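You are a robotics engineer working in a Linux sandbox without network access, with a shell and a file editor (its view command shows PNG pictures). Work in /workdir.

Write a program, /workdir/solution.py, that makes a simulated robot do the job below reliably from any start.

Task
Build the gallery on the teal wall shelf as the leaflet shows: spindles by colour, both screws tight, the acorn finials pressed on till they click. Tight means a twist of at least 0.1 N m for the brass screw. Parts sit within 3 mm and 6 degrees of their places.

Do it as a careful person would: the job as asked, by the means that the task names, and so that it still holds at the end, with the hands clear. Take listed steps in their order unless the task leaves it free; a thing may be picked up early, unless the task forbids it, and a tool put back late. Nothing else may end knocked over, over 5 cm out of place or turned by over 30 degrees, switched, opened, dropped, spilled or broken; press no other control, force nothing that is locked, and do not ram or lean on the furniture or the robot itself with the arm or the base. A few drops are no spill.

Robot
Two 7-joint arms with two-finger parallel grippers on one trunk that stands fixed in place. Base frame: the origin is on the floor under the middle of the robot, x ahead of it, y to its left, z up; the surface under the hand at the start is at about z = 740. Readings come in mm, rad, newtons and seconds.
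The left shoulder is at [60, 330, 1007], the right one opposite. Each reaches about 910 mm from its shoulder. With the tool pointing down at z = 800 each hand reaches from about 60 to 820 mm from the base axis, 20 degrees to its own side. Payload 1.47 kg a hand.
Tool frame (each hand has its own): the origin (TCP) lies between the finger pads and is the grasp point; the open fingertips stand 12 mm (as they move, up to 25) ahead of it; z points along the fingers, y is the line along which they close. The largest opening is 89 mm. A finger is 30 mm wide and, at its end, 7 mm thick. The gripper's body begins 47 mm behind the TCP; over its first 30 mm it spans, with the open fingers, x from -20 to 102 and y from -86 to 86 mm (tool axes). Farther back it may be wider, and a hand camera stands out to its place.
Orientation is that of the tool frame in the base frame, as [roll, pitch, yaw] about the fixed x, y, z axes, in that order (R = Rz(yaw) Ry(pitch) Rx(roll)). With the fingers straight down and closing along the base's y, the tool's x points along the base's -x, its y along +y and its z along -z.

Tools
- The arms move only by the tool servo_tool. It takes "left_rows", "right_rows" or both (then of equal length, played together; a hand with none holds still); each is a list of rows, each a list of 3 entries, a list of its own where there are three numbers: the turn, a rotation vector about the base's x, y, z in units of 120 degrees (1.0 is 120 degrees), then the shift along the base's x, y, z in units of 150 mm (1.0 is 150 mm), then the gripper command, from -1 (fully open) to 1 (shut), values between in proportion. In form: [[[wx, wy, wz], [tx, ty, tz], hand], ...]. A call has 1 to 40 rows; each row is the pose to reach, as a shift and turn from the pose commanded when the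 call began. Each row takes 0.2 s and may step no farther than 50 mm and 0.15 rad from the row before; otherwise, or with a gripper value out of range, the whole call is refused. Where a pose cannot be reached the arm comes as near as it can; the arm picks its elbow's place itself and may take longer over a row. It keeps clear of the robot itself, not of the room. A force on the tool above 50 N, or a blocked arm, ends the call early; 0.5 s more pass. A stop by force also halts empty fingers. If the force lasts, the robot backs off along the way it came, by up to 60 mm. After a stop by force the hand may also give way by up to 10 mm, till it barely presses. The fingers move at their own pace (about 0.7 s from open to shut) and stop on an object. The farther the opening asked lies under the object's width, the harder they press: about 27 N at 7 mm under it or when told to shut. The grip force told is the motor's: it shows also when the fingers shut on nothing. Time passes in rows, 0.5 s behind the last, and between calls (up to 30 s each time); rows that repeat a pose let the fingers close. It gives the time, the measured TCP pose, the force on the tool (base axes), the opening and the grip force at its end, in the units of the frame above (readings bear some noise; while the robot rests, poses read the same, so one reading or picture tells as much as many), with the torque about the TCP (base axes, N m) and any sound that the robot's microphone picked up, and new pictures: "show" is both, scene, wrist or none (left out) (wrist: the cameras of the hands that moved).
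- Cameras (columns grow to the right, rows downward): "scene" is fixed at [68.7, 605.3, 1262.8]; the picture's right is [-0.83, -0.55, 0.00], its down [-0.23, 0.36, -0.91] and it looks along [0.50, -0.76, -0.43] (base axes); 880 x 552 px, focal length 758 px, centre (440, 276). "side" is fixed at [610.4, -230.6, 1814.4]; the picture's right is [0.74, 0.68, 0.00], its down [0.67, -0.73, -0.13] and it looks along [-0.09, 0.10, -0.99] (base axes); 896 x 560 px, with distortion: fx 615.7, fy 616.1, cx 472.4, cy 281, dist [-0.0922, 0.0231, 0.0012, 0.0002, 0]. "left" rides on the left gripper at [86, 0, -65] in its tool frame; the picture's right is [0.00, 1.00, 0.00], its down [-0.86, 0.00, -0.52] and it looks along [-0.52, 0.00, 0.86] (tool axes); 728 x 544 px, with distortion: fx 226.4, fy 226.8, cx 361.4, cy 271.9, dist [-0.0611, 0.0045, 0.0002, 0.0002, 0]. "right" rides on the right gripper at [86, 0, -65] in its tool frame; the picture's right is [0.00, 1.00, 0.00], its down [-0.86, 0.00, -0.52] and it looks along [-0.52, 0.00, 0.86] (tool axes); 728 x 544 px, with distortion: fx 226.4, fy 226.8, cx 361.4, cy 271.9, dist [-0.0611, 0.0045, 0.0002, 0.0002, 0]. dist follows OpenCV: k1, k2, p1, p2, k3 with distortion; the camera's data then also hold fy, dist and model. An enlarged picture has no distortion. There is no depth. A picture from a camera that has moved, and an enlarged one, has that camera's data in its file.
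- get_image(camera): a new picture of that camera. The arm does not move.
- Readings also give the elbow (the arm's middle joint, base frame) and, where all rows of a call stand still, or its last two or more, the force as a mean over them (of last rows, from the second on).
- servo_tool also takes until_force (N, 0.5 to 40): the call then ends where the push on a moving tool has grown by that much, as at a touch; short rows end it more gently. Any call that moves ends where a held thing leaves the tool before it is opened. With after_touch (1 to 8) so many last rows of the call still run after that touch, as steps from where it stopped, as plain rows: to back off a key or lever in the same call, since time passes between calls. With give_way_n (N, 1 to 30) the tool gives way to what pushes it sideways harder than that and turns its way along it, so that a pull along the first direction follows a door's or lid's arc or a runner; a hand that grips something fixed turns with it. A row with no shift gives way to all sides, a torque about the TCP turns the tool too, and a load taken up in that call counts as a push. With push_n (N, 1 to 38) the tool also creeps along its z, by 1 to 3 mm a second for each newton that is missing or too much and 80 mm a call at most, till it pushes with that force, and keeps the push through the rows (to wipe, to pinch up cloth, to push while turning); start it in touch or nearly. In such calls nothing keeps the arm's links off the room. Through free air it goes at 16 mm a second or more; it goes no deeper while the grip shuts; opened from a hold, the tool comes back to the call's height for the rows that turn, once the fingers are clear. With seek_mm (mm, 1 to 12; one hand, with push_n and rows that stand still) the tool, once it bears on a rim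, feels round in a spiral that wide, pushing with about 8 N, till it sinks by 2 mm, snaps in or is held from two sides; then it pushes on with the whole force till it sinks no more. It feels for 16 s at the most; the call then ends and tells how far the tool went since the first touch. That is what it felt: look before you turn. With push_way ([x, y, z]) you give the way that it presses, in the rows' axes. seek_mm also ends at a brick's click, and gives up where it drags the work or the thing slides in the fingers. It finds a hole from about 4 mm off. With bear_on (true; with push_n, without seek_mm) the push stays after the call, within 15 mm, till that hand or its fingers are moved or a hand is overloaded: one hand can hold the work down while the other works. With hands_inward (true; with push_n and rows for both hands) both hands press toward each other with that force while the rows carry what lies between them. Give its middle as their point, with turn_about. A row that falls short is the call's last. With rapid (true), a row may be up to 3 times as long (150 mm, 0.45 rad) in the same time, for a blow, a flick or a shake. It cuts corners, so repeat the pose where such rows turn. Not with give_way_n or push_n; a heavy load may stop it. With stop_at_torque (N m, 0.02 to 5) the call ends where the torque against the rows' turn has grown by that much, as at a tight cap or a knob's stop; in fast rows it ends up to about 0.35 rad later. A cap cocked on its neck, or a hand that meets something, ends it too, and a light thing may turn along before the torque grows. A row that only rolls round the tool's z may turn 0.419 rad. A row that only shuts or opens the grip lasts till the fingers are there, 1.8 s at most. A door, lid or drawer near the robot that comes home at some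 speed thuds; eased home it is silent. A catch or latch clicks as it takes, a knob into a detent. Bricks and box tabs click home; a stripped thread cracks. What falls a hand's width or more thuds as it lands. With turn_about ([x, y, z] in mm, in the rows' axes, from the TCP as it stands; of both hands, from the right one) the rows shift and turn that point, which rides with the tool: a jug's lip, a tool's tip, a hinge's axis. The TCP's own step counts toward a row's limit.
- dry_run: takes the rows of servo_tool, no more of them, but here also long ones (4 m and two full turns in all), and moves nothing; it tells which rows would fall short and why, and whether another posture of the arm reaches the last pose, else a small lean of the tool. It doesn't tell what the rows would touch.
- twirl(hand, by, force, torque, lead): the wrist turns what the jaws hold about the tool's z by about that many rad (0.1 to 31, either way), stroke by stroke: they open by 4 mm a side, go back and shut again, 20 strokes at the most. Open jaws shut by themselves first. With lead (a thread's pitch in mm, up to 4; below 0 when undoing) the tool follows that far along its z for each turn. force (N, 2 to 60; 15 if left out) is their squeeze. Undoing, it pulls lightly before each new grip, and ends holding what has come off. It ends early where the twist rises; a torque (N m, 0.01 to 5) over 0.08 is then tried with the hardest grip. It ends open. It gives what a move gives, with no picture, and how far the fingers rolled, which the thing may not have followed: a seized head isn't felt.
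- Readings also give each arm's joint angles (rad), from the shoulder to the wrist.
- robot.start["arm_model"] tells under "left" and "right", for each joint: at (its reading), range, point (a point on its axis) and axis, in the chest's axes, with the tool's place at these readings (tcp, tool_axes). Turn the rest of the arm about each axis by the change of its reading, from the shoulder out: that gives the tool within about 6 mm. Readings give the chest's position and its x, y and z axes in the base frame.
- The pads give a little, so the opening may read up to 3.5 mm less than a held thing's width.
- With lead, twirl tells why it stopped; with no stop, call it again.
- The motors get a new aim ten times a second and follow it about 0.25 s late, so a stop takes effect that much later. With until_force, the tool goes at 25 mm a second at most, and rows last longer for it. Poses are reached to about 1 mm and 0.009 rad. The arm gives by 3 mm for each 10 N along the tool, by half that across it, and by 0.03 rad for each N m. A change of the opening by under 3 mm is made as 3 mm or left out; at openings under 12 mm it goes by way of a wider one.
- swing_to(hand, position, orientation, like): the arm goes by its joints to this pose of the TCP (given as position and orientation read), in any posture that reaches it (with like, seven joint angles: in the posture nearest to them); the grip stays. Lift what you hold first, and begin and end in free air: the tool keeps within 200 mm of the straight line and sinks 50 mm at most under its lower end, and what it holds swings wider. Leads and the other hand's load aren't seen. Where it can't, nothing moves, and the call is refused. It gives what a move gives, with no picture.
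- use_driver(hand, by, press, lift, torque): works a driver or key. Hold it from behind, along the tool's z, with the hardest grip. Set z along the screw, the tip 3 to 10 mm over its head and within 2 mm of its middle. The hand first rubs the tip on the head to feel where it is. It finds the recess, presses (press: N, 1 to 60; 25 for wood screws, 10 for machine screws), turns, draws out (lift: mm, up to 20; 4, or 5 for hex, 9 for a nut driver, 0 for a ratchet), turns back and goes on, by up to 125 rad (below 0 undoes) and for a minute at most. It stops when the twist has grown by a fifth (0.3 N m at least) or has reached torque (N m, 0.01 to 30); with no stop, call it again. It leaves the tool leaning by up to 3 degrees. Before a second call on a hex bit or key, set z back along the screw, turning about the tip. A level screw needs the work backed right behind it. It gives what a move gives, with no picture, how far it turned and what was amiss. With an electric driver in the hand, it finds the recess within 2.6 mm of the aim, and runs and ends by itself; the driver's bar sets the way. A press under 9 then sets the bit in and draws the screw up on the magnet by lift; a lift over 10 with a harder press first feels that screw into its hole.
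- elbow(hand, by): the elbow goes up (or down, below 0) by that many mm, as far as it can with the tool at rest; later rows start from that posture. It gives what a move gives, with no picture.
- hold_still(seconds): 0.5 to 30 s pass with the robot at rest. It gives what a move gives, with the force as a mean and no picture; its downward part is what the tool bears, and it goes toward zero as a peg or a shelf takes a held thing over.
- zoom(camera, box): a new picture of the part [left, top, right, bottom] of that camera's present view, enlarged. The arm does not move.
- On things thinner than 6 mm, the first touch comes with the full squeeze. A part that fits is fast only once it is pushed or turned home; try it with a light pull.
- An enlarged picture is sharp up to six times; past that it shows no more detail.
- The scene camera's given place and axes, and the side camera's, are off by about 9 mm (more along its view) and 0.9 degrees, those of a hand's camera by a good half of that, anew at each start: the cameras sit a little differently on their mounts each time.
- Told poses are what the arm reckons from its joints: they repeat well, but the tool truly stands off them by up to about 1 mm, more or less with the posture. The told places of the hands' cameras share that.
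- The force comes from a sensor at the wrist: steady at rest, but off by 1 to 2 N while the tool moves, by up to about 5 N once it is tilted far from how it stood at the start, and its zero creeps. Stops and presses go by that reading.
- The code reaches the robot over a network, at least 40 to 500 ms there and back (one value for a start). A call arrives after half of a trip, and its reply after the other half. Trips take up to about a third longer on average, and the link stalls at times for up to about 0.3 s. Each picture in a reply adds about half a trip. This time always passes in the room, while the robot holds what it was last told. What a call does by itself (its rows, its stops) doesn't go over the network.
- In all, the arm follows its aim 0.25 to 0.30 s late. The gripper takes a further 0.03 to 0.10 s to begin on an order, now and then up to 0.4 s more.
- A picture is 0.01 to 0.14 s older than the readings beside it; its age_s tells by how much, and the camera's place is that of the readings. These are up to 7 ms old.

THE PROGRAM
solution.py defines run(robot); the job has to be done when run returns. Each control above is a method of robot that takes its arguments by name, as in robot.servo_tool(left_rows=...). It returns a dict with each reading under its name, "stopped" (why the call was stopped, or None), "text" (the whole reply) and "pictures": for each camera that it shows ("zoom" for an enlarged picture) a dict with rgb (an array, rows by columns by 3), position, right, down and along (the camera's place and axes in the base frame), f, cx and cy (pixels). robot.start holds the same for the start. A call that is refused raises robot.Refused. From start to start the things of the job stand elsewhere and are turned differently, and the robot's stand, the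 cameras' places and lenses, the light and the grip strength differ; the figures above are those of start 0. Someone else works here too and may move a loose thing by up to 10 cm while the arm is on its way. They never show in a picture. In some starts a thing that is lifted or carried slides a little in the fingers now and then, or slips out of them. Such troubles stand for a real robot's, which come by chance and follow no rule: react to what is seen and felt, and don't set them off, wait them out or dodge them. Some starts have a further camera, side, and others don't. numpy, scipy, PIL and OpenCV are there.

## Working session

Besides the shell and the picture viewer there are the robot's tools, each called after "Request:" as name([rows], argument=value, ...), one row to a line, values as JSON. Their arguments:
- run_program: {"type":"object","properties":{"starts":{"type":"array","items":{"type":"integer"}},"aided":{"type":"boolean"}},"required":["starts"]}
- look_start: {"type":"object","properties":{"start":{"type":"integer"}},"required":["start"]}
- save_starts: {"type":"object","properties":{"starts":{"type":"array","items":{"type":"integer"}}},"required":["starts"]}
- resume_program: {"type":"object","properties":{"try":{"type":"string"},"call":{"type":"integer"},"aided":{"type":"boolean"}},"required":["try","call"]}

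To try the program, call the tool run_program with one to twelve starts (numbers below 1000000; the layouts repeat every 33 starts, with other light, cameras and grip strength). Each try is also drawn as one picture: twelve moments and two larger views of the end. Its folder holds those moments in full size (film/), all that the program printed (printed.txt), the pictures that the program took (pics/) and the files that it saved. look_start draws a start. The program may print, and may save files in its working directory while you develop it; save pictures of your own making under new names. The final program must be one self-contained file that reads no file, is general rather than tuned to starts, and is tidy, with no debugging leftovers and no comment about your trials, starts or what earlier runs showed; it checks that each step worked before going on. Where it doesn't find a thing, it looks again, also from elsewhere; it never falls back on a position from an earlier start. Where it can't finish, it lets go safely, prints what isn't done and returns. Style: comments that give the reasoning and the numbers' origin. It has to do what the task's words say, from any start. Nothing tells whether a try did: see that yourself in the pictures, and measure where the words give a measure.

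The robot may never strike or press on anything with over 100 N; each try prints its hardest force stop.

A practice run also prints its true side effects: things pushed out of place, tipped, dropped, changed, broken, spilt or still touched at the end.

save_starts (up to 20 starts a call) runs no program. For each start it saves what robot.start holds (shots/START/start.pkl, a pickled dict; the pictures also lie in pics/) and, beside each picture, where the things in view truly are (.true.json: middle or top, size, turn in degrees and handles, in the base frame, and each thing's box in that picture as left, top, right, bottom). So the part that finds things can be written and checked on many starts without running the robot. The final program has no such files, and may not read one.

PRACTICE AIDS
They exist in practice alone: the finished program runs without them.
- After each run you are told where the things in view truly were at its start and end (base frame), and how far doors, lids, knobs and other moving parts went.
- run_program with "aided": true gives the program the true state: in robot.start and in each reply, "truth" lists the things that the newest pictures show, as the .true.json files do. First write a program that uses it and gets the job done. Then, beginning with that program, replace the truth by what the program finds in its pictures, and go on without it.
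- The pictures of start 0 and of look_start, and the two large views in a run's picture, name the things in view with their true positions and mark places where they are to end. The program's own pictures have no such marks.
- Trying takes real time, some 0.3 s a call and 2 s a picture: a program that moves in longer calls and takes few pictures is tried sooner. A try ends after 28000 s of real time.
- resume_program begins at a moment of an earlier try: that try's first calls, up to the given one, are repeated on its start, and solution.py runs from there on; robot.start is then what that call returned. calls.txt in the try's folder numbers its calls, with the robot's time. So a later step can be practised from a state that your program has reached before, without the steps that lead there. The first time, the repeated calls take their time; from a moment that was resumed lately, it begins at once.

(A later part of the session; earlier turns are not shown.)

```bash
cd /workdir; ls; wc -l src/*.py
```

```text
build.py
dev
exp
lib.py
mont.py
ortho.py
pics
runs
shots
solution.py
src
start0
tr.py
    97 src/a_head.py
   276 src/b_shapes.py
   277 src/c_vision.py
   366 src/d_arm.py
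   131 src/e_calib.py
   250 src/f_world.py
   241 src/g_plan.py
   301 src/h_job.py
   179 src/i_screws.py
    58 src/j_run.py
  2176 total
```

```bash
cd /workdir; cat src/a_head.py src/b_shapes.py
```

```text
"""Builds the gallery on the teal shelf in the order of the leaflet.

Posts, ferrules, spindles (blue, orange, yellow, orange, blue), rail, screws, finials.

Everything is found with the two hand cameras, by laying the edges of a measured model of each
part over the pictures. The shelf is also the target on which both cameras are calibrated. For each
part a planner picks a hand and a grip that fit at both ends of the move; the part is measured again
just before it is gripped, and once more in the hand together with its seat, so that neither a moved
part nor a slide in the fingers nor the arm's own error ends up in the result.

Lengths are in mm, angles in rad unless they say otherwise, poses are 4 x 4 matrices.
"""
import contextlib
import functools
import itertools

import cv2
import numpy as np
from scipy.optimize import least_squares
from scipy.spatial.transform import Rotation

EX, EY, UP = np.eye(3)
DEG = np.pi / 180


class Trouble(Exception):
    """A step did not work out; whoever asked for it looks again and may try anew."""


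class Refusal(Trouble):
    """The robot turned a call down, and nothing moved."""


def unit(v):
    return v / (np.linalg.norm(v, axis=-1, keepdims=True) + 1e-12)


def rz(a):
    c, s, o = np.cos(a), np.sin(a), np.zeros(np.shape(a))
    return np.stack([c, -s, o, s, c, o, o, o, o + 1], -1).reshape(np.shape(a) + (3, 3))


def ry(a):
    c, s, o = np.cos(a), np.sin(a), np.zeros(np.shape(a))
    return np.stack([c, o, s, o, o + 1, o, -s, o, c], -1).reshape(np.shape(a) + (3, 3))


def turn(vector):
    return Rotation.from_rotvec(vector).as_matrix()


def turn_between(a, b):
    """The rotation vector, in base axes, that takes pose a's orientation to pose b's."""
    return Rotation.from_matrix(b[:3, :3] @ a[:3, :3].T).as_rotvec()


def frame(rotation=np.eye(3), origin=(0, 0, 0)):
    pose = np.eye(4)
    pose[:3, :3], pose[:3, 3] = rotation, origin
    return pose


def apply(pose, points):
    return np.asarray(points, float) @ pose[:3, :3].T + pose[:3, 3]


def shifted(pose, shift):
    return frame(pose[:3, :3], pose[:3, 3] + shift)


def turned(pose, vector, pivot):
    rotation = turn(vector)
    return frame(rotation, pivot - rotation @ pivot) @ pose


def blend(a, b, share):
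    return frame(turn(share * turn_between(a, b)) @ a[:3, :3], a[:3, 3] + share * (b[:3, 3] - a[:3, 3]))


def angle_between(a, b):
    return float(np.arccos(np.clip(unit(a) @ unit(b), -1, 1)))


def azimuth(v):
    return float(np.arctan2(v[1], v[0]))


def circle(radius, count):
    return radius * rz(np.arange(count) * 2 * np.pi / count)[:, :, 0]


def tool_axes(yaw, tilt=0.0):
    """Fingers down, the camera side toward `yaw`; a tilt above 0 lifts the camera side."""
    return rz(yaw) @ ry(-tilt) @ np.diag([1.0, -1, -1])


inverse = np.linalg.inv


# ---------------------------------------------------------------------------------------------
# Shapes: coarse solids to keep clear of, and exact edges to lay over pictures
# ---------------------------------------------------------------------------------------------

class Solids:
    """A set of boxes and upright drums, each with a pose and half sizes."""

    def __init__(self, poses=np.zeros((0, 4, 4)), halves=np.zeros((0, 3)), drums=np.zeros(0, bool)):
        self.poses, self.halves, self.drums = poses, halves, drums

    def __add__(self, other):
        return Solids(np.concatenate([self.poses, other.poses]), np.concatenate([self.halves, other.halves]),
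                      np.concatenate([self.drums, other.drums]))

    def moved(self, pose):
        return Solids(pose @ self.poses, self.halves, self.drums)

    def grown(self, margin):
        return Solids(self.poses, self.halves + margin, self.drums)

    def local(self, points):
        return (points[None] - self.poses[:, None, :3, 3]) @ self.poses[:, :3, :3]

    def distances(self, points):
        """Signed distance of each point (columns) from each solid (rows)."""
        q = np.abs(self.local(points))
        q[self.drums, :, 0] = np.hypot(q[self.drums, :, 0], q[self.drums, :, 1])
        q[self.drums, :, 1] = 0
        q -= self.halves[:, None]
        return np.sqrt((np.maximum(q, 0) ** 2).sum(2)) + np.minimum(q.max(2), 0)

    def distance(self, points):
        return self.distances(points).min(0, initial=1e4)

    def near(self, point, radius):
        keep = self.distances(point[None])[:, 0] < radius
        return Solids(self.poses[keep], self.halves[keep], self.drums[keep])

    def hide(self, points, eye):
        """Which points cannot be seen from the eye (one, or one for each). Drums count as their boxes."""
        start = self.local(points)
        way = self.local(np.atleast_2d(eye)) - start
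        way[np.abs(way) < 1e-9] = 1e-9
        a, b = (-self.halves[:, None] - start) / way, (self.halves[:, None] - start) / way
        enter, leave = np.minimum(a, b).max(2), np.maximum(a, b).min(2)
        return ((enter < leave) & (leave > 0) & (enter < 1)).any(0)

    def skin(self, step):
        """Points all over the boxes' faces, at most `step` apart."""
        points = []
        for pose, half in zip(self.poses, self.halves):
            grid = np.stack(np.meshgrid(*[np.linspace(-h, h, int(np.ceil(2 * h / step)) + 1) for h in half]), -1)
            grid = grid.reshape(-1, 3)
            points.append(apply(pose, grid[(np.abs(grid) > half - 1e-6).any(1)]))
        return np.concatenate(points)


def box(x, y, z):
    low, high = np.array([x, y, z], float).T
    return Solids(frame(origin=(low + high) / 2)[None], np.abs(high - low)[None] / 2, np.array([False]))


def drum(radius, z):
    return Solids(frame(origin=(0, 0, np.mean(z)))[None], np.array([[radius, radius, (z[1] - z[0]) / 2]]),
                  np.array([True]))


def bar(start, end, half_width, half_thickness):
    """A box between two points of the y-z plane, `half_width` to each side along x."""
    start, end = np.array([0, *start], float), np.array([0, *end], float)
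    along = unit(end - start)
    pose = frame(np.stack([EX, np.cross(along, EX), along], 1), (start + end) / 2)
    return Solids(pose[None], np.array([[half_width, half_thickness, np.linalg.norm(end - start) / 2]]),
                  np.array([False]))


def edges(points, tangents, normal_a, normal_b, sharp):
    """Short pieces of edge, one a row: middle, direction times length, both faces' normals, sharp or not."""
    columns = [np.broadcast_to(c, np.shape(points)) for c in (points, tangents, normal_a, normal_b)]
    return np.hstack(columns + [np.full((len(points), 1), float(sharp))])


def line_edges(start, end, normal_a, normal_b, step=1.5):
    start, end = np.array(start, float), np.array(end, float)
    count = max(1, round(np.linalg.norm(end - start) / step))
    points = start + (np.arange(count)[:, None] + 0.5) / count * (end - start)
    return edges(points, (end - start) / count, normal_a, normal_b, True)


def box_edges(x, y, z, step=1.5):
    bounds, found = np.array([x, y, z], float), []
    for along, i, j in itertools.product(range(3), (0, 1), (0, 1)):
        a, b = (along + 1) % 3, (along + 2) % 3
        start, end = bounds[:, 0].copy(), bounds[:, 1].copy()
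        start[a] = end[a] = bounds[a, i]
        start[b] = end[b] = bounds[b, j]
        found.append(line_edges(start, end, np.eye(3)[a] * (2 * i - 1), np.eye(3)[b] * (2 * j - 1), step))
    return np.vstack(found)


def rim_edges(centre, radius, facing=UP, count=24):
    """The rim of a round hole in a face that looks up or down."""
    ring = rz(np.arange(count) * 2 * np.pi / count)
    return edges(centre + ring[:, :, 0] * radius, ring[:, :, 1] * radius * 2 * np.pi / count, facing, facing, True)


def square_rim_edges(centre, half):
    corners = centre + half * np.array([[1, 1, 0], [-1, 1, 0], [-1, -1, 0], [1, -1, 0]])
    return np.vstack([line_edges(corners[i - 1], corners[i], UP, UP) for i in range(4)])


def turned_edges(profile, crease, count=40):
    """Edges of a turned part, from its (radius, height) profile that runs from the foot to the top.

    A bend of the profile by more than `crease` shows as a line.
    """
    pitch = 2 * np.pi / count
    profile = np.array([(0, profile[0][1]), *profile, (0, profile[-1][1])], float)
    ways = np.diff(profile, axis=0)
    normals = unit(np.stack([ways[:, 1], 0 * ways[:, 1], -ways[:, 0]], 1))
    ring, before, after = (rz((np.arange(count) + k) * pitch) for k in (0, -0.5, 0.5))
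    found = []
    for i in range(1, len(profile) - 1):
        radius, height = profile[i]
        found.append(edges(after @ [radius, 0, height], after[:, :, 1] * radius * pitch, after @ normals[i - 1],
                           after @ normals[i], angle_between(normals[i - 1], normals[i]) > crease))
        pieces = max(1, round(np.hypot(*ways[i]) / 1.5)) if i < len(profile) - 2 else 0
        for k in range(pieces):
            radius, height = profile[i] + (k + 0.5) / pieces * ways[i]
            found.append(edges(ring @ [radius, 0, height], ring @ [ways[i, 0], 0, ways[i, 1]] / pieces,
                               before @ normals[i], after @ normals[i], False))
    return np.vstack(found)


class Shape:
    """A thing's geometry in its own frame. A turned part has a profile about its z axis.

    `points` lie on its edges and surface, `core` well inside it, where its colour can be read.
    """

    def __init__(self, solids, *edge_sets, profile=None, crease=55 * DEG):
        self.solids = solids
        self.profile = None if profile is None else np.array(profile, float)
        self.edges = np.vstack(edge_sets + (() if profile is None else (turned_edges(profile, crease),)))
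        self.normals = np.stack([self.edges[:, 6:9], self.edges[:, 9:12]])
        self.levels = (self.normals * self.edges[:, :3]).sum(2)
        self.low, self.high = self.edges[:, :3].min(0), self.edges[:, :3].max(0)
        self.middle = (self.low + self.high) / 2
        self.radius = float(np.linalg.norm(self.high - self.low) / 2)
        self.points = self.edges[np.unique(np.round(self.edges[:, :3] / 3), axis=0, return_index=True)[1], :3]
        if profile is None:
            self.core = Solids(solids.poses[:1], solids.halves[:1] - 3.5, solids.drums[:1]).skin(self.radius / 8)
        else:
            heights = np.linspace(self.low[2] + 2, self.high[2] - 2, 24)
            radii = 0.7 * np.interp(heights, self.profile[:, 1], self.profile[:, 0])
            self.core = rz(2.4 * np.arange(24))[:, :, 0] * radii[:, None] + heights[:, None] * UP

    def blocks(self, points, ways):
        """Whether the shape's body lies along those ways from the points."""
        if self.profile is None:
            return self.solids.grown(-0.3).hide(points + ways, points + 2 * self.radius * ways)
        ray = points[:, None] + ways[:, None] * (1.5 * (1.3 * self.radius) ** np.linspace(0, 1, 16))[:, None]
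        radius = np.interp(ray[..., 2], self.profile[:, 1], self.profile[:, 0], left=0, right=0)
        return (np.hypot(ray[..., 0], ray[..., 1]) < radius - 0.25).any(1)

    def edges_seen_from(self, eye):
        """The rows of `edges` that make the outline or are sharp and in sight; the eye is in the shape's frame."""
        a, b = (self.normals @ eye - self.levels) / np.linalg.norm(eye - self.middle)
        seen = self.edges[(a * b < 0) | ((self.edges[:, 12] > 0) & (np.maximum(a, b) > 0.1))]
        return seen[~self.blocks(seen[:, :3], unit(eye - seen[:, :3]))]

    def stand_out(self, seen, eye):
        """Which of these edges must show: holes' rims, and those that have the background behind them."""
        return (seen[:, 6:9] == seen[:, 9:12]).all(1) | ~self.blocks(seen[:, :3], unit(seen[:, :3] - eye))


class Group:
    """Shapes that are fixed to each other, to be fitted as one. `members` pairs each with its pose."""

    def __init__(self, members):
        self.members = members
        self.solids = [shape.solids.grown(-0.3).moved(pose) for shape, pose in members]

    def edges_seen_from(self, eye):
        found = []
        for i, (shape, pose) in enumerate(self.members):
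            seen = shape.edges_seen_from(apply(inverse(pose), eye))
            vectors = seen[:, :12].reshape(-1, 4, 3) @ pose[:3, :3].T
            vectors[:, 0] += pose[:3, 3]
            hidden = sum(self.solids[:i] + self.solids[i + 1:], Solids()).hide(vectors[:, 0], eye)
            found.append(np.c_[vectors.reshape(-1, 12), seen[:, 12]][~hidden])
        return np.vstack(found)

    @staticmethod
    def stand_out(seen, _):
        return np.ones(len(seen), bool)


# All sizes were measured in calibrated close-ups. A part's origin is the middle of its foot and its
# z axis points up once it is built in. The shelf's origin is the middle hole in its top face, with
# x toward the backboard and y along the row of holes.
PITCH, POST_Y = 44.0, 135.0
SHELF_HEIGHT, RECESS, TENON, POST_LENGTH, RAIL_HEIGHT = 20.0, 3.0, 15.0, 85.0, 16.0
FERRULE_HEIGHT, SPINDLE_PIN, SHANK, SCREW_LENGTH = 14.0, 25.0, 23.0, 27.0
THREAD_START = 1.5  # how far a loose screw's tip sinks into its post

SHELF = Shape(
    sum((box((76, 87), (-y, y), (0, z)) for y, z in ((160, 37), (135, 45), (110, 52), (80, 59), (45, 65))),
        box((-23, 87), (-160, 160), (-SHELF_HEIGHT, 0))),
    *(rim_edges((0, i * PITCH, 0), 11.53, count=32) for i in range(-2, 3)),
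    *(rim_edges((0, i * PITCH, -RECESS), 4.7, count=16) for i in range(-2, 3)),
    *(square_rim_edges((0, y, 0), 6.75) for y in (-POST_Y, POST_Y)),
    *(line_edges((-23, y, 0), (70, y, 0), UP, UP, 3) for y in (-160, 160)),
    line_edges((-23, -160, 0), (-23, 160, 0), UP, UP, 3))
POST = Shape(
    box((-11, 11), (-11, 11), (TENON, POST_LENGTH)) + box((-6.5, 6.5), (-6.5, 6.5), (0, TENON)),
    box_edges((-10.85, 10.85), (-10.85, 10.85), (TENON + 0.15, POST_LENGTH - 0.15)),
    box_edges((-6.4, 6.4), (-6.4, 6.4), (0.1, TENON + 2)),
    *(rim_edges((0, 0, POST_LENGTH), radius, count=20) for radius in (3, 5)))
FERRULE = Shape(
    drum(11, (0, FERRULE_HEIGHT)), rim_edges((0, 0, FERRULE_HEIGHT - 1), 5), rim_edges((0, 0, 1), 5, -UP),
    profile=[(10.5, 0), (11, 0.5), (11, FERRULE_HEIGHT - 0.5), (10.5, FERRULE_HEIGHT)], crease=40 * DEG)
SPINDLE = Shape(
    drum(4.5, (0, 91)) + drum(9, (SPINDLE_PIN, 62)) + drum(7, (62, 85)),
    profile=[(3.4, 0), (4.45, 2), (4.5, 25), (8.35, 25.01), (8.35, 29.2), (5.55, 34), (6.7, 37.5), (8.8, 43.1),
             (9.05, 50.2), (8.7, 56), (4.9, 70.2), (7.1, 75.2), (7.1, 76), (5.15, 79.7), (6.8, 81.7), (6.8, 83.7),
             (4.05, 83.71), (4, 88.6), (2.1, 91)])
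RAIL = Shape(
    box((-12, 12), (-152, 152), (0, RAIL_HEIGHT)), box_edges((-12, 12), (-152, 152), (0, RAIL_HEIGHT), 2.5),
    *(rim_edges((0, y, RAIL_HEIGHT), 3.3, count=20) for y in (-POST_Y, POST_Y)))
SCREW = Shape(
    drum(3, (0, SHANK)) + drum(5.5, (SHANK, SCREW_LENGTH)), rim_edges((0, 0, SCREW_LENGTH), 2.85),
    profile=[(1.9, 0), (2.95, 1.6), (2.95, SHANK), (5.4, SHANK + 0.01), (5.4, 26), (4.55, SCREW_LENGTH)], crease=35 * DEG)
FINIAL = Shape(
    drum(11, (0, 9)) + drum(9.8, (9, 25)) + drum(5, (25, 29)), rim_edges((0, 0, 0), 6.6, -UP),
    profile=[(10.6, 0), (10.6, 8.7), (6.7, 11), (9.1, 15), (9.6, 17), (9.1, 19), (6.5, 24.8), (4.2, 27.2), (0.8, 29)])

DRIVER = Shape(
    drum(3, (0, 103)) + drum(13, (103, 130)) + drum(16.4, (130, 205.5)),
    profile=[(0.6, 0), (2.9, 3.6), (2.9, 103), (10, 104), (12.8, 107.5), (12.8, 114.8), (11.8, 123), (16.1, 148.5),
             (16.3, 185), (16, 198), (12.5, 202.7), (6.3, 205.5)])
LEAFLET = Shape(  # an A3 card that leans back by 30 degrees; here it stands upright, its face toward -x
    box((0, 8), (-240, 240), (0, 297)), box_edges((0, 0.1), (-210, 210), (0, 297), 6))

# The board with the blocks that are fixed on it: two spindle racks, the post rack and the screw block.
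BOARD_THICKNESS = 9.0
BOARD_BOXES = [((-165, 165), (-400, 400), (0, 9)), ((-87.7, -51.7), (215, 375), (9, 35)),
               ((-17.7, 18.3), (245, 350), (9, 35)), ((60.3, 100.3), (240, 350), (9, 24)),
               ((22.3, 48.3), (-290, -205), (9, 24))]
BOARD = Shape(sum((box(*bounds) for bounds in BOARD_BOXES), Solids()), *(box_edges(*bounds, 6) for bounds in BOARD_BOXES))


def finger_tip(opening):
    """How far the fingertips stand ahead of the TCP: they swing on 55 mm links (checked by touch)."""
    return np.sqrt(55.0 ** 2 - (opening / 2 - 8.5) ** 2) - 30.0


FINGER_HALF_WIDTH, FINGER_CORNER, PAD_LENGTH = 16.0, 3.0, 40.0
HAND_BODY = (box((-21, 24), (-50, 50), (-75, -46)) + box((-32, 34), (-52, 52), (-140, -75))
             + box((-53, -32), (-20, 20), (-124, -84)) + box((-42, 42), (-42, 42), (-215, -140))
             + box((-14, 14), (-14, 14), (-14, 14)).moved(frame(ry(-31 * DEG), (94, 0, -79)))
             + box((-30, 30), (-6, 6), (-6, 6)).moved(frame(ry(-33 * DEG), (60, 0, -108))))


def finger_solids(opening):
    """Both fingers in the tool frame: their plates, and what carries the plates."""
    tip, half = finger_tip(opening), opening / 2
    corner = (np.interp(opening, (10, 40, 89), (53, 66, 82)), np.interp(opening, (10, 40, 89), (-44, -51, -69)))
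    plate = box((-FINGER_HALF_WIDTH, FINGER_HALF_WIDTH), (half, half + 7), (tip - 41, tip))
    links = (box((-8.5, 8.5), (half + 7, half + 13.5), (tip - 42, tip - 8.5))
             + box((-14, 14), (half + 2, half + 18), (tip - 70, tip - 41))
             + bar((half + 11, tip - 47), corner, 7.5, 7) + bar(corner, (42, -80), 7.5, 7))
    flip = frame(rz(np.pi))
    return plate + plate.moved(flip), links + links.moved(flip)
```

```bash
cd /workdir; cat src/c_vision.py
```

```text
# ---------------------------------------------------------------------------------------------
# Vision: pictures, and fitting a shape's edges to them
# ---------------------------------------------------------------------------------------------

TABLE_GUESS = 740.0  # the height given for the work surface, used until the shelf has been touched


def camera_pose(picture):
    axes = np.stack([picture["right"], picture["down"], picture["along"]], 1)
    return frame(Rotation.from_matrix(axes).as_matrix(), picture["position"])


def to_lab(rgb):
    return cv2.cvtColor(rgb.astype(np.float32) / 255, cv2.COLOR_RGB2Lab)


def log_tone(rgb):
    """Logarithms of red over green, blue over green, and green. Shade leaves the first two as they are."""
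    logs = np.log(rgb.astype(np.float32) + 4)
    return np.stack([logs[..., 0] - logs[..., 1], logs[..., 2] - logs[..., 1], logs[..., 1]], -1)


def white_balance(rgb):
    """Gains that make this picture grey on the whole, as the room, the table and the hand are."""
    red, blue, _ = np.median(log_tone(rgb), (0, 1))
    gains = np.exp([-red, 0, -blue])
    return gains / gains.min()


def likeness(tone, colour):
    """How well tones fit a colour, from 0 to 1; the colour is a middle tone and its spread."""
    middle, spread = np.float32(colour)
    return np.exp(-(((tone - middle) / spread) ** 2).sum(-1))


def sample(image, pixels):
    pixels = pixels.astype(np.float32)
    return cv2.remap(image, pixels[..., 0], pixels[..., 1], cv2.INTER_LINEAR, borderMode=cv2.BORDER_REPLICATE)


class View:
    """An enlarged (so undistorted) picture of a hand camera, with the hand as it stood."""

    def __init__(self, picture, arm):
        self.rgb, self.f = np.minimum(picture["rgb"] * arm.mount.gains, 255).astype(np.uint8), picture["f"]
        self.centre = np.array([picture["cx"], picture["cy"]]) - 0.5
        self.size = np.array(self.rgb.shape[1::-1])
        self.mount = arm.mount
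        self.told_tool, self.camera = arm.told_pose, arm.camera
        self.opening = arm.opening
        self.lab = cv2.GaussianBlur(to_lab(self.rgb), (0, 0), 0.8)

    def tone(self):
        """The picture's log tones, the third being by how much a small patch outshines what is around it."""
        tone = log_tone(cv2.GaussianBlur(self.rgb, (0, 0), 1.0))
        side = int(45 * self.f / max(self.eye[2] - TABLE_GUESS, 60))  # 45 mm is wider than any small part
        tone[..., 2] = np.minimum(cv2.morphologyEx(tone[..., 2].copy(), cv2.MORPH_TOPHAT, np.ones((side, side))), 0.4)
        return tone

    @property
    def pose(self):
        return self.tool @ self.camera @ self.mount.correction

    @property
    def tool(self):
        return shifted(self.told_tool, self.mount.offset)

    @property
    def eye(self):
        return self.pose[:3, 3]

    @property
    def hand(self):
        plates, links = finger_solids(self.opening)
        return (plates.grown(0.4) + links.grown(1) + box((-21, 28), (-54, 54), (-120, -45))).moved(self.tool)

    def project(self, points):
        local = apply(inverse(self.pose), points)
        return local[..., :2] / np.maximum(local[..., 2:], 1) * self.f + self.centre

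    def shows(self, points, border=4):
        pixels = self.project(points)
        return ((pixels > border) & (pixels < self.size - 1 - border)).all(-1)

    def onto(self, pixels, height):
        """Where the rays through these pixels come down to that height."""
        rays = np.c_[(pixels - self.centre) / self.f, np.ones(len(pixels))] @ self.pose[:3, :3].T
        return self.eye + rays * (height - self.eye[2]) / np.minimum(rays[:, 2:], -0.01)

    def scale(self, point):
        """Pixels to a millimetre at that point."""
        return self.f / max((point - self.eye) @ self.pose[:3, 2], 1)

    def outline(self, shape, pose, others=Solids()):
        """The shape's edges that this picture shows: points and tangents in the base frame, and their rows."""
        seen = shape.edges_seen_from(apply(inverse(pose), self.eye))
        seen = seen[self.shows(apply(pose, seen[:, :3]))]
        points = apply(pose, seen[:, :3])
        keep = ~(self.hand + others).hide(points + unit(self.eye - points), self.eye)
        return points[keep], seen[keep, 3:6] @ pose[:3, :3].T, seen[keep]

    def match(self, points, tangents, reach):
        """Looks across each piece of edge, `reach` mm to each side, for the picture's edge.

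        Gives for each piece how its image moves across the edge as the point moves (px per mm), how
        far off the picture's edge lies (px), its contrast and the piece's length (px).
        """
        pixels = self.project(points)
        along = self.project(points + tangents / 2) - self.project(points - tangents / 2)
        length, along = np.linalg.norm(along, axis=1), unit(along)
        across = along @ [[0, 1], [-1, 0]]
        slope = np.stack([((self.project(points + 0.01 * e) - pixels) * across).sum(1) * 100 for e in np.eye(3)], 1)
        span = max(2.0, reach * self.scale(points.mean(0)))
        steps = np.arange(-np.ceil(span) - 1.5, np.ceil(span) + 1.6, 0.5)
        line = pixels[:, None] + steps[:, None] * across[:, None]
        colours = sum(sample(self.lab, line + k * along[:, None]) for k in (-2, -1, 0, 1, 2)) / 5
        # Colour counts for more than lightness, which shadows and highlights change as well.
        contrast = np.linalg.norm((colours[:, 4:] - colours[:, :-4]) * (1, 1.5, 1.5), axis=2)
        steps, rows = steps[2:-2], np.arange(len(points))
        before, here, after = contrast[:, :-2], contrast[:, 1:-1], contrast[:, 2:]
        merit = np.sqrt(here) * ((here >= before) & (here > after)) * np.exp(-(steps[1:-1] / span) ** 2)
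        best = merit.argmax(1)
        before, here, after = before[rows, best], here[rows, best], after[rows, best]
        offset = steps[1:-1][best] + 0.25 * (before - after) / np.minimum(before - 2 * here + after, -1e-6)
        found = merit[rows, best] > 0
        return slope, np.where(found, offset, span), np.where(found, here, 0), length


EDGE_CONTRAST = 2.5  # Lab units over two pixels; grain and wood figure stay under it
MODEL_ERROR = 0.25  # how far a piece of edge may lie off its model, however sharp the picture


def edge_weights(contrast, length):
    return np.clip(contrast / EDGE_CONTRAST - 0.7, 0, 1) * np.minimum(length / 4, 1)


def robust_step(jacobian, offsets, weights, tolerance, prior):
    """One Gauss-Newton step in units of the prior's spread; edges beyond the tolerance fade out."""
    step = np.zeros(len(prior))
    for _ in range(5):
        w = weights / (1 + ((offsets - jacobian @ step) / tolerance) ** 2) ** 2
        step = np.linalg.solve(jacobian.T @ (jacobian * w[:, None]) + np.eye(len(prior)),
                               jacobian.T @ (w * offsets) - prior)
    return step


def fit(shape, guess, views, spread, reach=2.0, axes=np.eye(3), others=Solids(), pivot=None):
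    """The pose near the guess at which the shape's edges meet the pictures' edges.

    `spread` says how far the guess may be off: three shifts and three turns along `axes`.
    """
    spread, state, pose = np.array(spread, float), np.zeros(6), guess
    pivot = apply(guess, shape.middle) if pivot is None else pivot
    for span in reach * np.array([1, 0.7, 0.5, 0.35, 0.25, 0.2]):
        rows = []
        for view in views:
            points, tangents, _ = view.outline(shape, pose, others)
            if len(points) > 5:
                slope, offsets, contrast, length = view.match(points, tangents, span)
                lever = np.cross(points - pivot - axes @ (state * spread)[:3], slope)
                tolerance = np.full(len(points), max(0.8, 0.5 * span * view.scale(pivot)))
                weights = edge_weights(contrast, length) / (1 + (MODEL_ERROR * view.scale(pivot)) ** 2)
                rows.append((np.hstack([slope @ axes, lever @ axes]) * spread, offsets, weights, tolerance))
        if not rows:
            break
        state += robust_step(*map(np.concatenate, zip(*rows)), state)
        change = state * spread
        pose = shifted(turned(guess, axes @ change[3:], pivot), axes @ change[:3])
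    return pose


def agreement(shape, pose, views, others=Solids(), tolerance=0.35):
    """The share of the shape's edges that the pictures bear out, and those edges' length in mm.

    An edge between two faces of one colour counts if it shows, but is not missed if it doesn't.
    """
    good = total = 0.0
    for view in views:
        points, tangents, seen = view.outline(shape, pose, others)
        if len(points) > 5:
            scale = view.scale(points.mean(0))
            _, offsets, contrast, length = view.match(points, tangents, 2 * tolerance)
            credit = (np.abs(offsets) < max(1.2, tolerance * scale)) * np.clip(contrast / EDGE_CONTRAST - 0.8, 0, 1)
            good += (length * credit).sum() / scale
            total += (length * np.maximum(credit, shape.stand_out(seen, apply(inverse(pose), view.eye)))).sum() / scale
    return good / max(total, 1e-6), total


class Plan:
    """Pictures laid flat on a level plane, where moving a thing only shifts its outline.

    One picture shows a whole thing as its camera sees it. Several agree only about what lies in the plane.
    """

    def __init__(self, views, centre, half, step, skip=Solids()):
        self.views, self.centre, self.step = views, np.array(centre, float), step
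        self.eye = views[0].eye if len(views) == 1 else self.centre + 1e5 * UP
        self.count = int(half / step)
        ticks = np.arange(-self.count, self.count + 1) * step
        self.grid = self.centre + np.stack(np.meshgrid(ticks, ticks, [0.0], indexing="ij"), -1)[:, :, 0]
        wanted = skip.distance(self.grid.reshape(-1, 3)).reshape(self.grid.shape[:2]) > 0
        self.shown = [view.shows(self.grid) & wanted for view in views]
        self.likenesses = {}

    def flat(self, view, image):
        blur = 0.4 * self.step * view.scale(self.centre)
        return sample(cv2.GaussianBlur(image, (0, 0), blur) if blur > 1 else image, view.project(self.grid))

    def strength(self):
        """For eight directions: how clear an edge of that direction is at or next to each cell, 0 to 1."""
        best = np.zeros((8,) + self.grid.shape[:2], np.float32)
        for view, shown in zip(self.views, self.shown):
            lab = self.flat(view, view.lab) * np.float32([1, 1.5, 1.5])
            dx, dy = cv2.Sobel(lab, -1, 0, 1) / 4, cv2.Sobel(lab, -1, 1, 0) / 4
            xx, xy, yy = (dx * dx).sum(2), (dx * dy).sum(2), (dy * dy).sum(2)
            angle = np.float32(np.arange(8) * np.pi / 8)[:, None, None]
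            power = np.sqrt(np.maximum(xx * np.cos(angle) ** 2 + xy * np.sin(2 * angle) + yy * np.sin(angle) ** 2, 0))
            best = np.maximum(best, (power - 1.5 * np.roll(power, 4, 0) - 1) * shown)
        return np.stack([cv2.dilate(clear / (clear + 5), np.ones((2, 2))) for clear in best])

    def likeness(self, colour):
        if colour not in self.likenesses:
            self.likenesses[colour] = np.max([likeness(self.flat(view, view.tone), colour) * shown
                                              for view, shown in zip(self.views, self.shown)], 0)
        return self.likenesses[colour]

    def cells(self, points):
        flat = self.eye + (points - self.eye) * (self.centre[2] - self.eye[2]) / np.minimum(points[:, 2:] - self.eye[2], -1)
        return (flat - self.centre)[:, :2] / self.step + self.count

    def in_plane(self, points):
        return np.abs(points[:, 2] - self.centre[2]) < (np.inf if len(self.views) == 1 else 16)

    def gather(self, maps, cells, r):
        """The mean of the maps at their cells, for each shift of all the cells by up to r."""
        total = np.zeros((2 * r + 1, 2 * r + 1), np.float32)
        inside = (np.abs(np.round(cells) - self.count) <= self.count - r).all(1).tolist()
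        for values, (i, j) in itertools.compress(zip(maps, np.round(cells).astype(int).tolist()), inside):
            total += values[i - r:i + r + 1, j - r:j + r + 1]
        return total / max(len(cells), 1)

    def slide(self, shape, pose, radius, colour=None, pieces=64):
        """Slides the shape by up to `radius` to where its edges and colour fit best; gives the fit and the pose."""
        seen = shape.edges_seen_from(apply(inverse(pose), self.eye))
        seen = seen[self.in_plane(apply(pose, seen[:, :3]))]
        points, tangents = apply(pose, seen[:, :3]), seen[:, 3:6] @ pose[:3, :3].T
        ways = self.cells(points + tangents / 2) - self.cells(points - tangents / 2)
        lengths = np.cumsum(np.linalg.norm(ways, axis=1))
        chosen = np.searchsorted(lengths, (np.arange(pieces) + 0.5) / pieces * lengths[-1])
        directions = np.round(np.arctan2(ways[chosen, 1], ways[chosen, 0]) / (np.pi / 8) + 4).astype(int) % 8
        r = int(radius / self.step)
        total = self.gather([self.strength[k] for k in directions], self.cells(points[chosen]) + 0.5, r)
        if colour is not None:
            core = apply(pose, shape.core)
            core = core[self.in_plane(core)]
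            total *= 0.2 + 0.8 * self.gather(itertools.repeat(self.likeness(colour)), self.cells(core), r)
        i, j = np.unravel_index(total.argmax(), total.shape)
        gain = self.step * (self.eye[2] - points[:, 2].mean()) / (self.eye[2] - self.centre[2])
        return float(total[i, j]), shifted(pose, gain * np.array([i - r, j - r, 0]))

    def search(self, shape, guesses, radius, colour=None, pieces=64):
        """Slides each guess; gives their fits and poses, the best first."""
        return sorted((self.slide(shape, guess, radius, colour, pieces) for guess in guesses), key=lambda found: -found[0])


def blobs(mask):
    """The connected patches of a mask as arrays of cell indices, the largest first."""
    count, labels, stats, _ = cv2.connectedComponentsWithStats(mask.astype(np.uint8))
    found = []
    for k in 1 + np.argsort(-stats[1:, 4]):
        left, top, width, height, _ = stats[k]
        found.append(np.argwhere(labels[top:top + height, left:left + width] == k) + (top, left))
    return found
```

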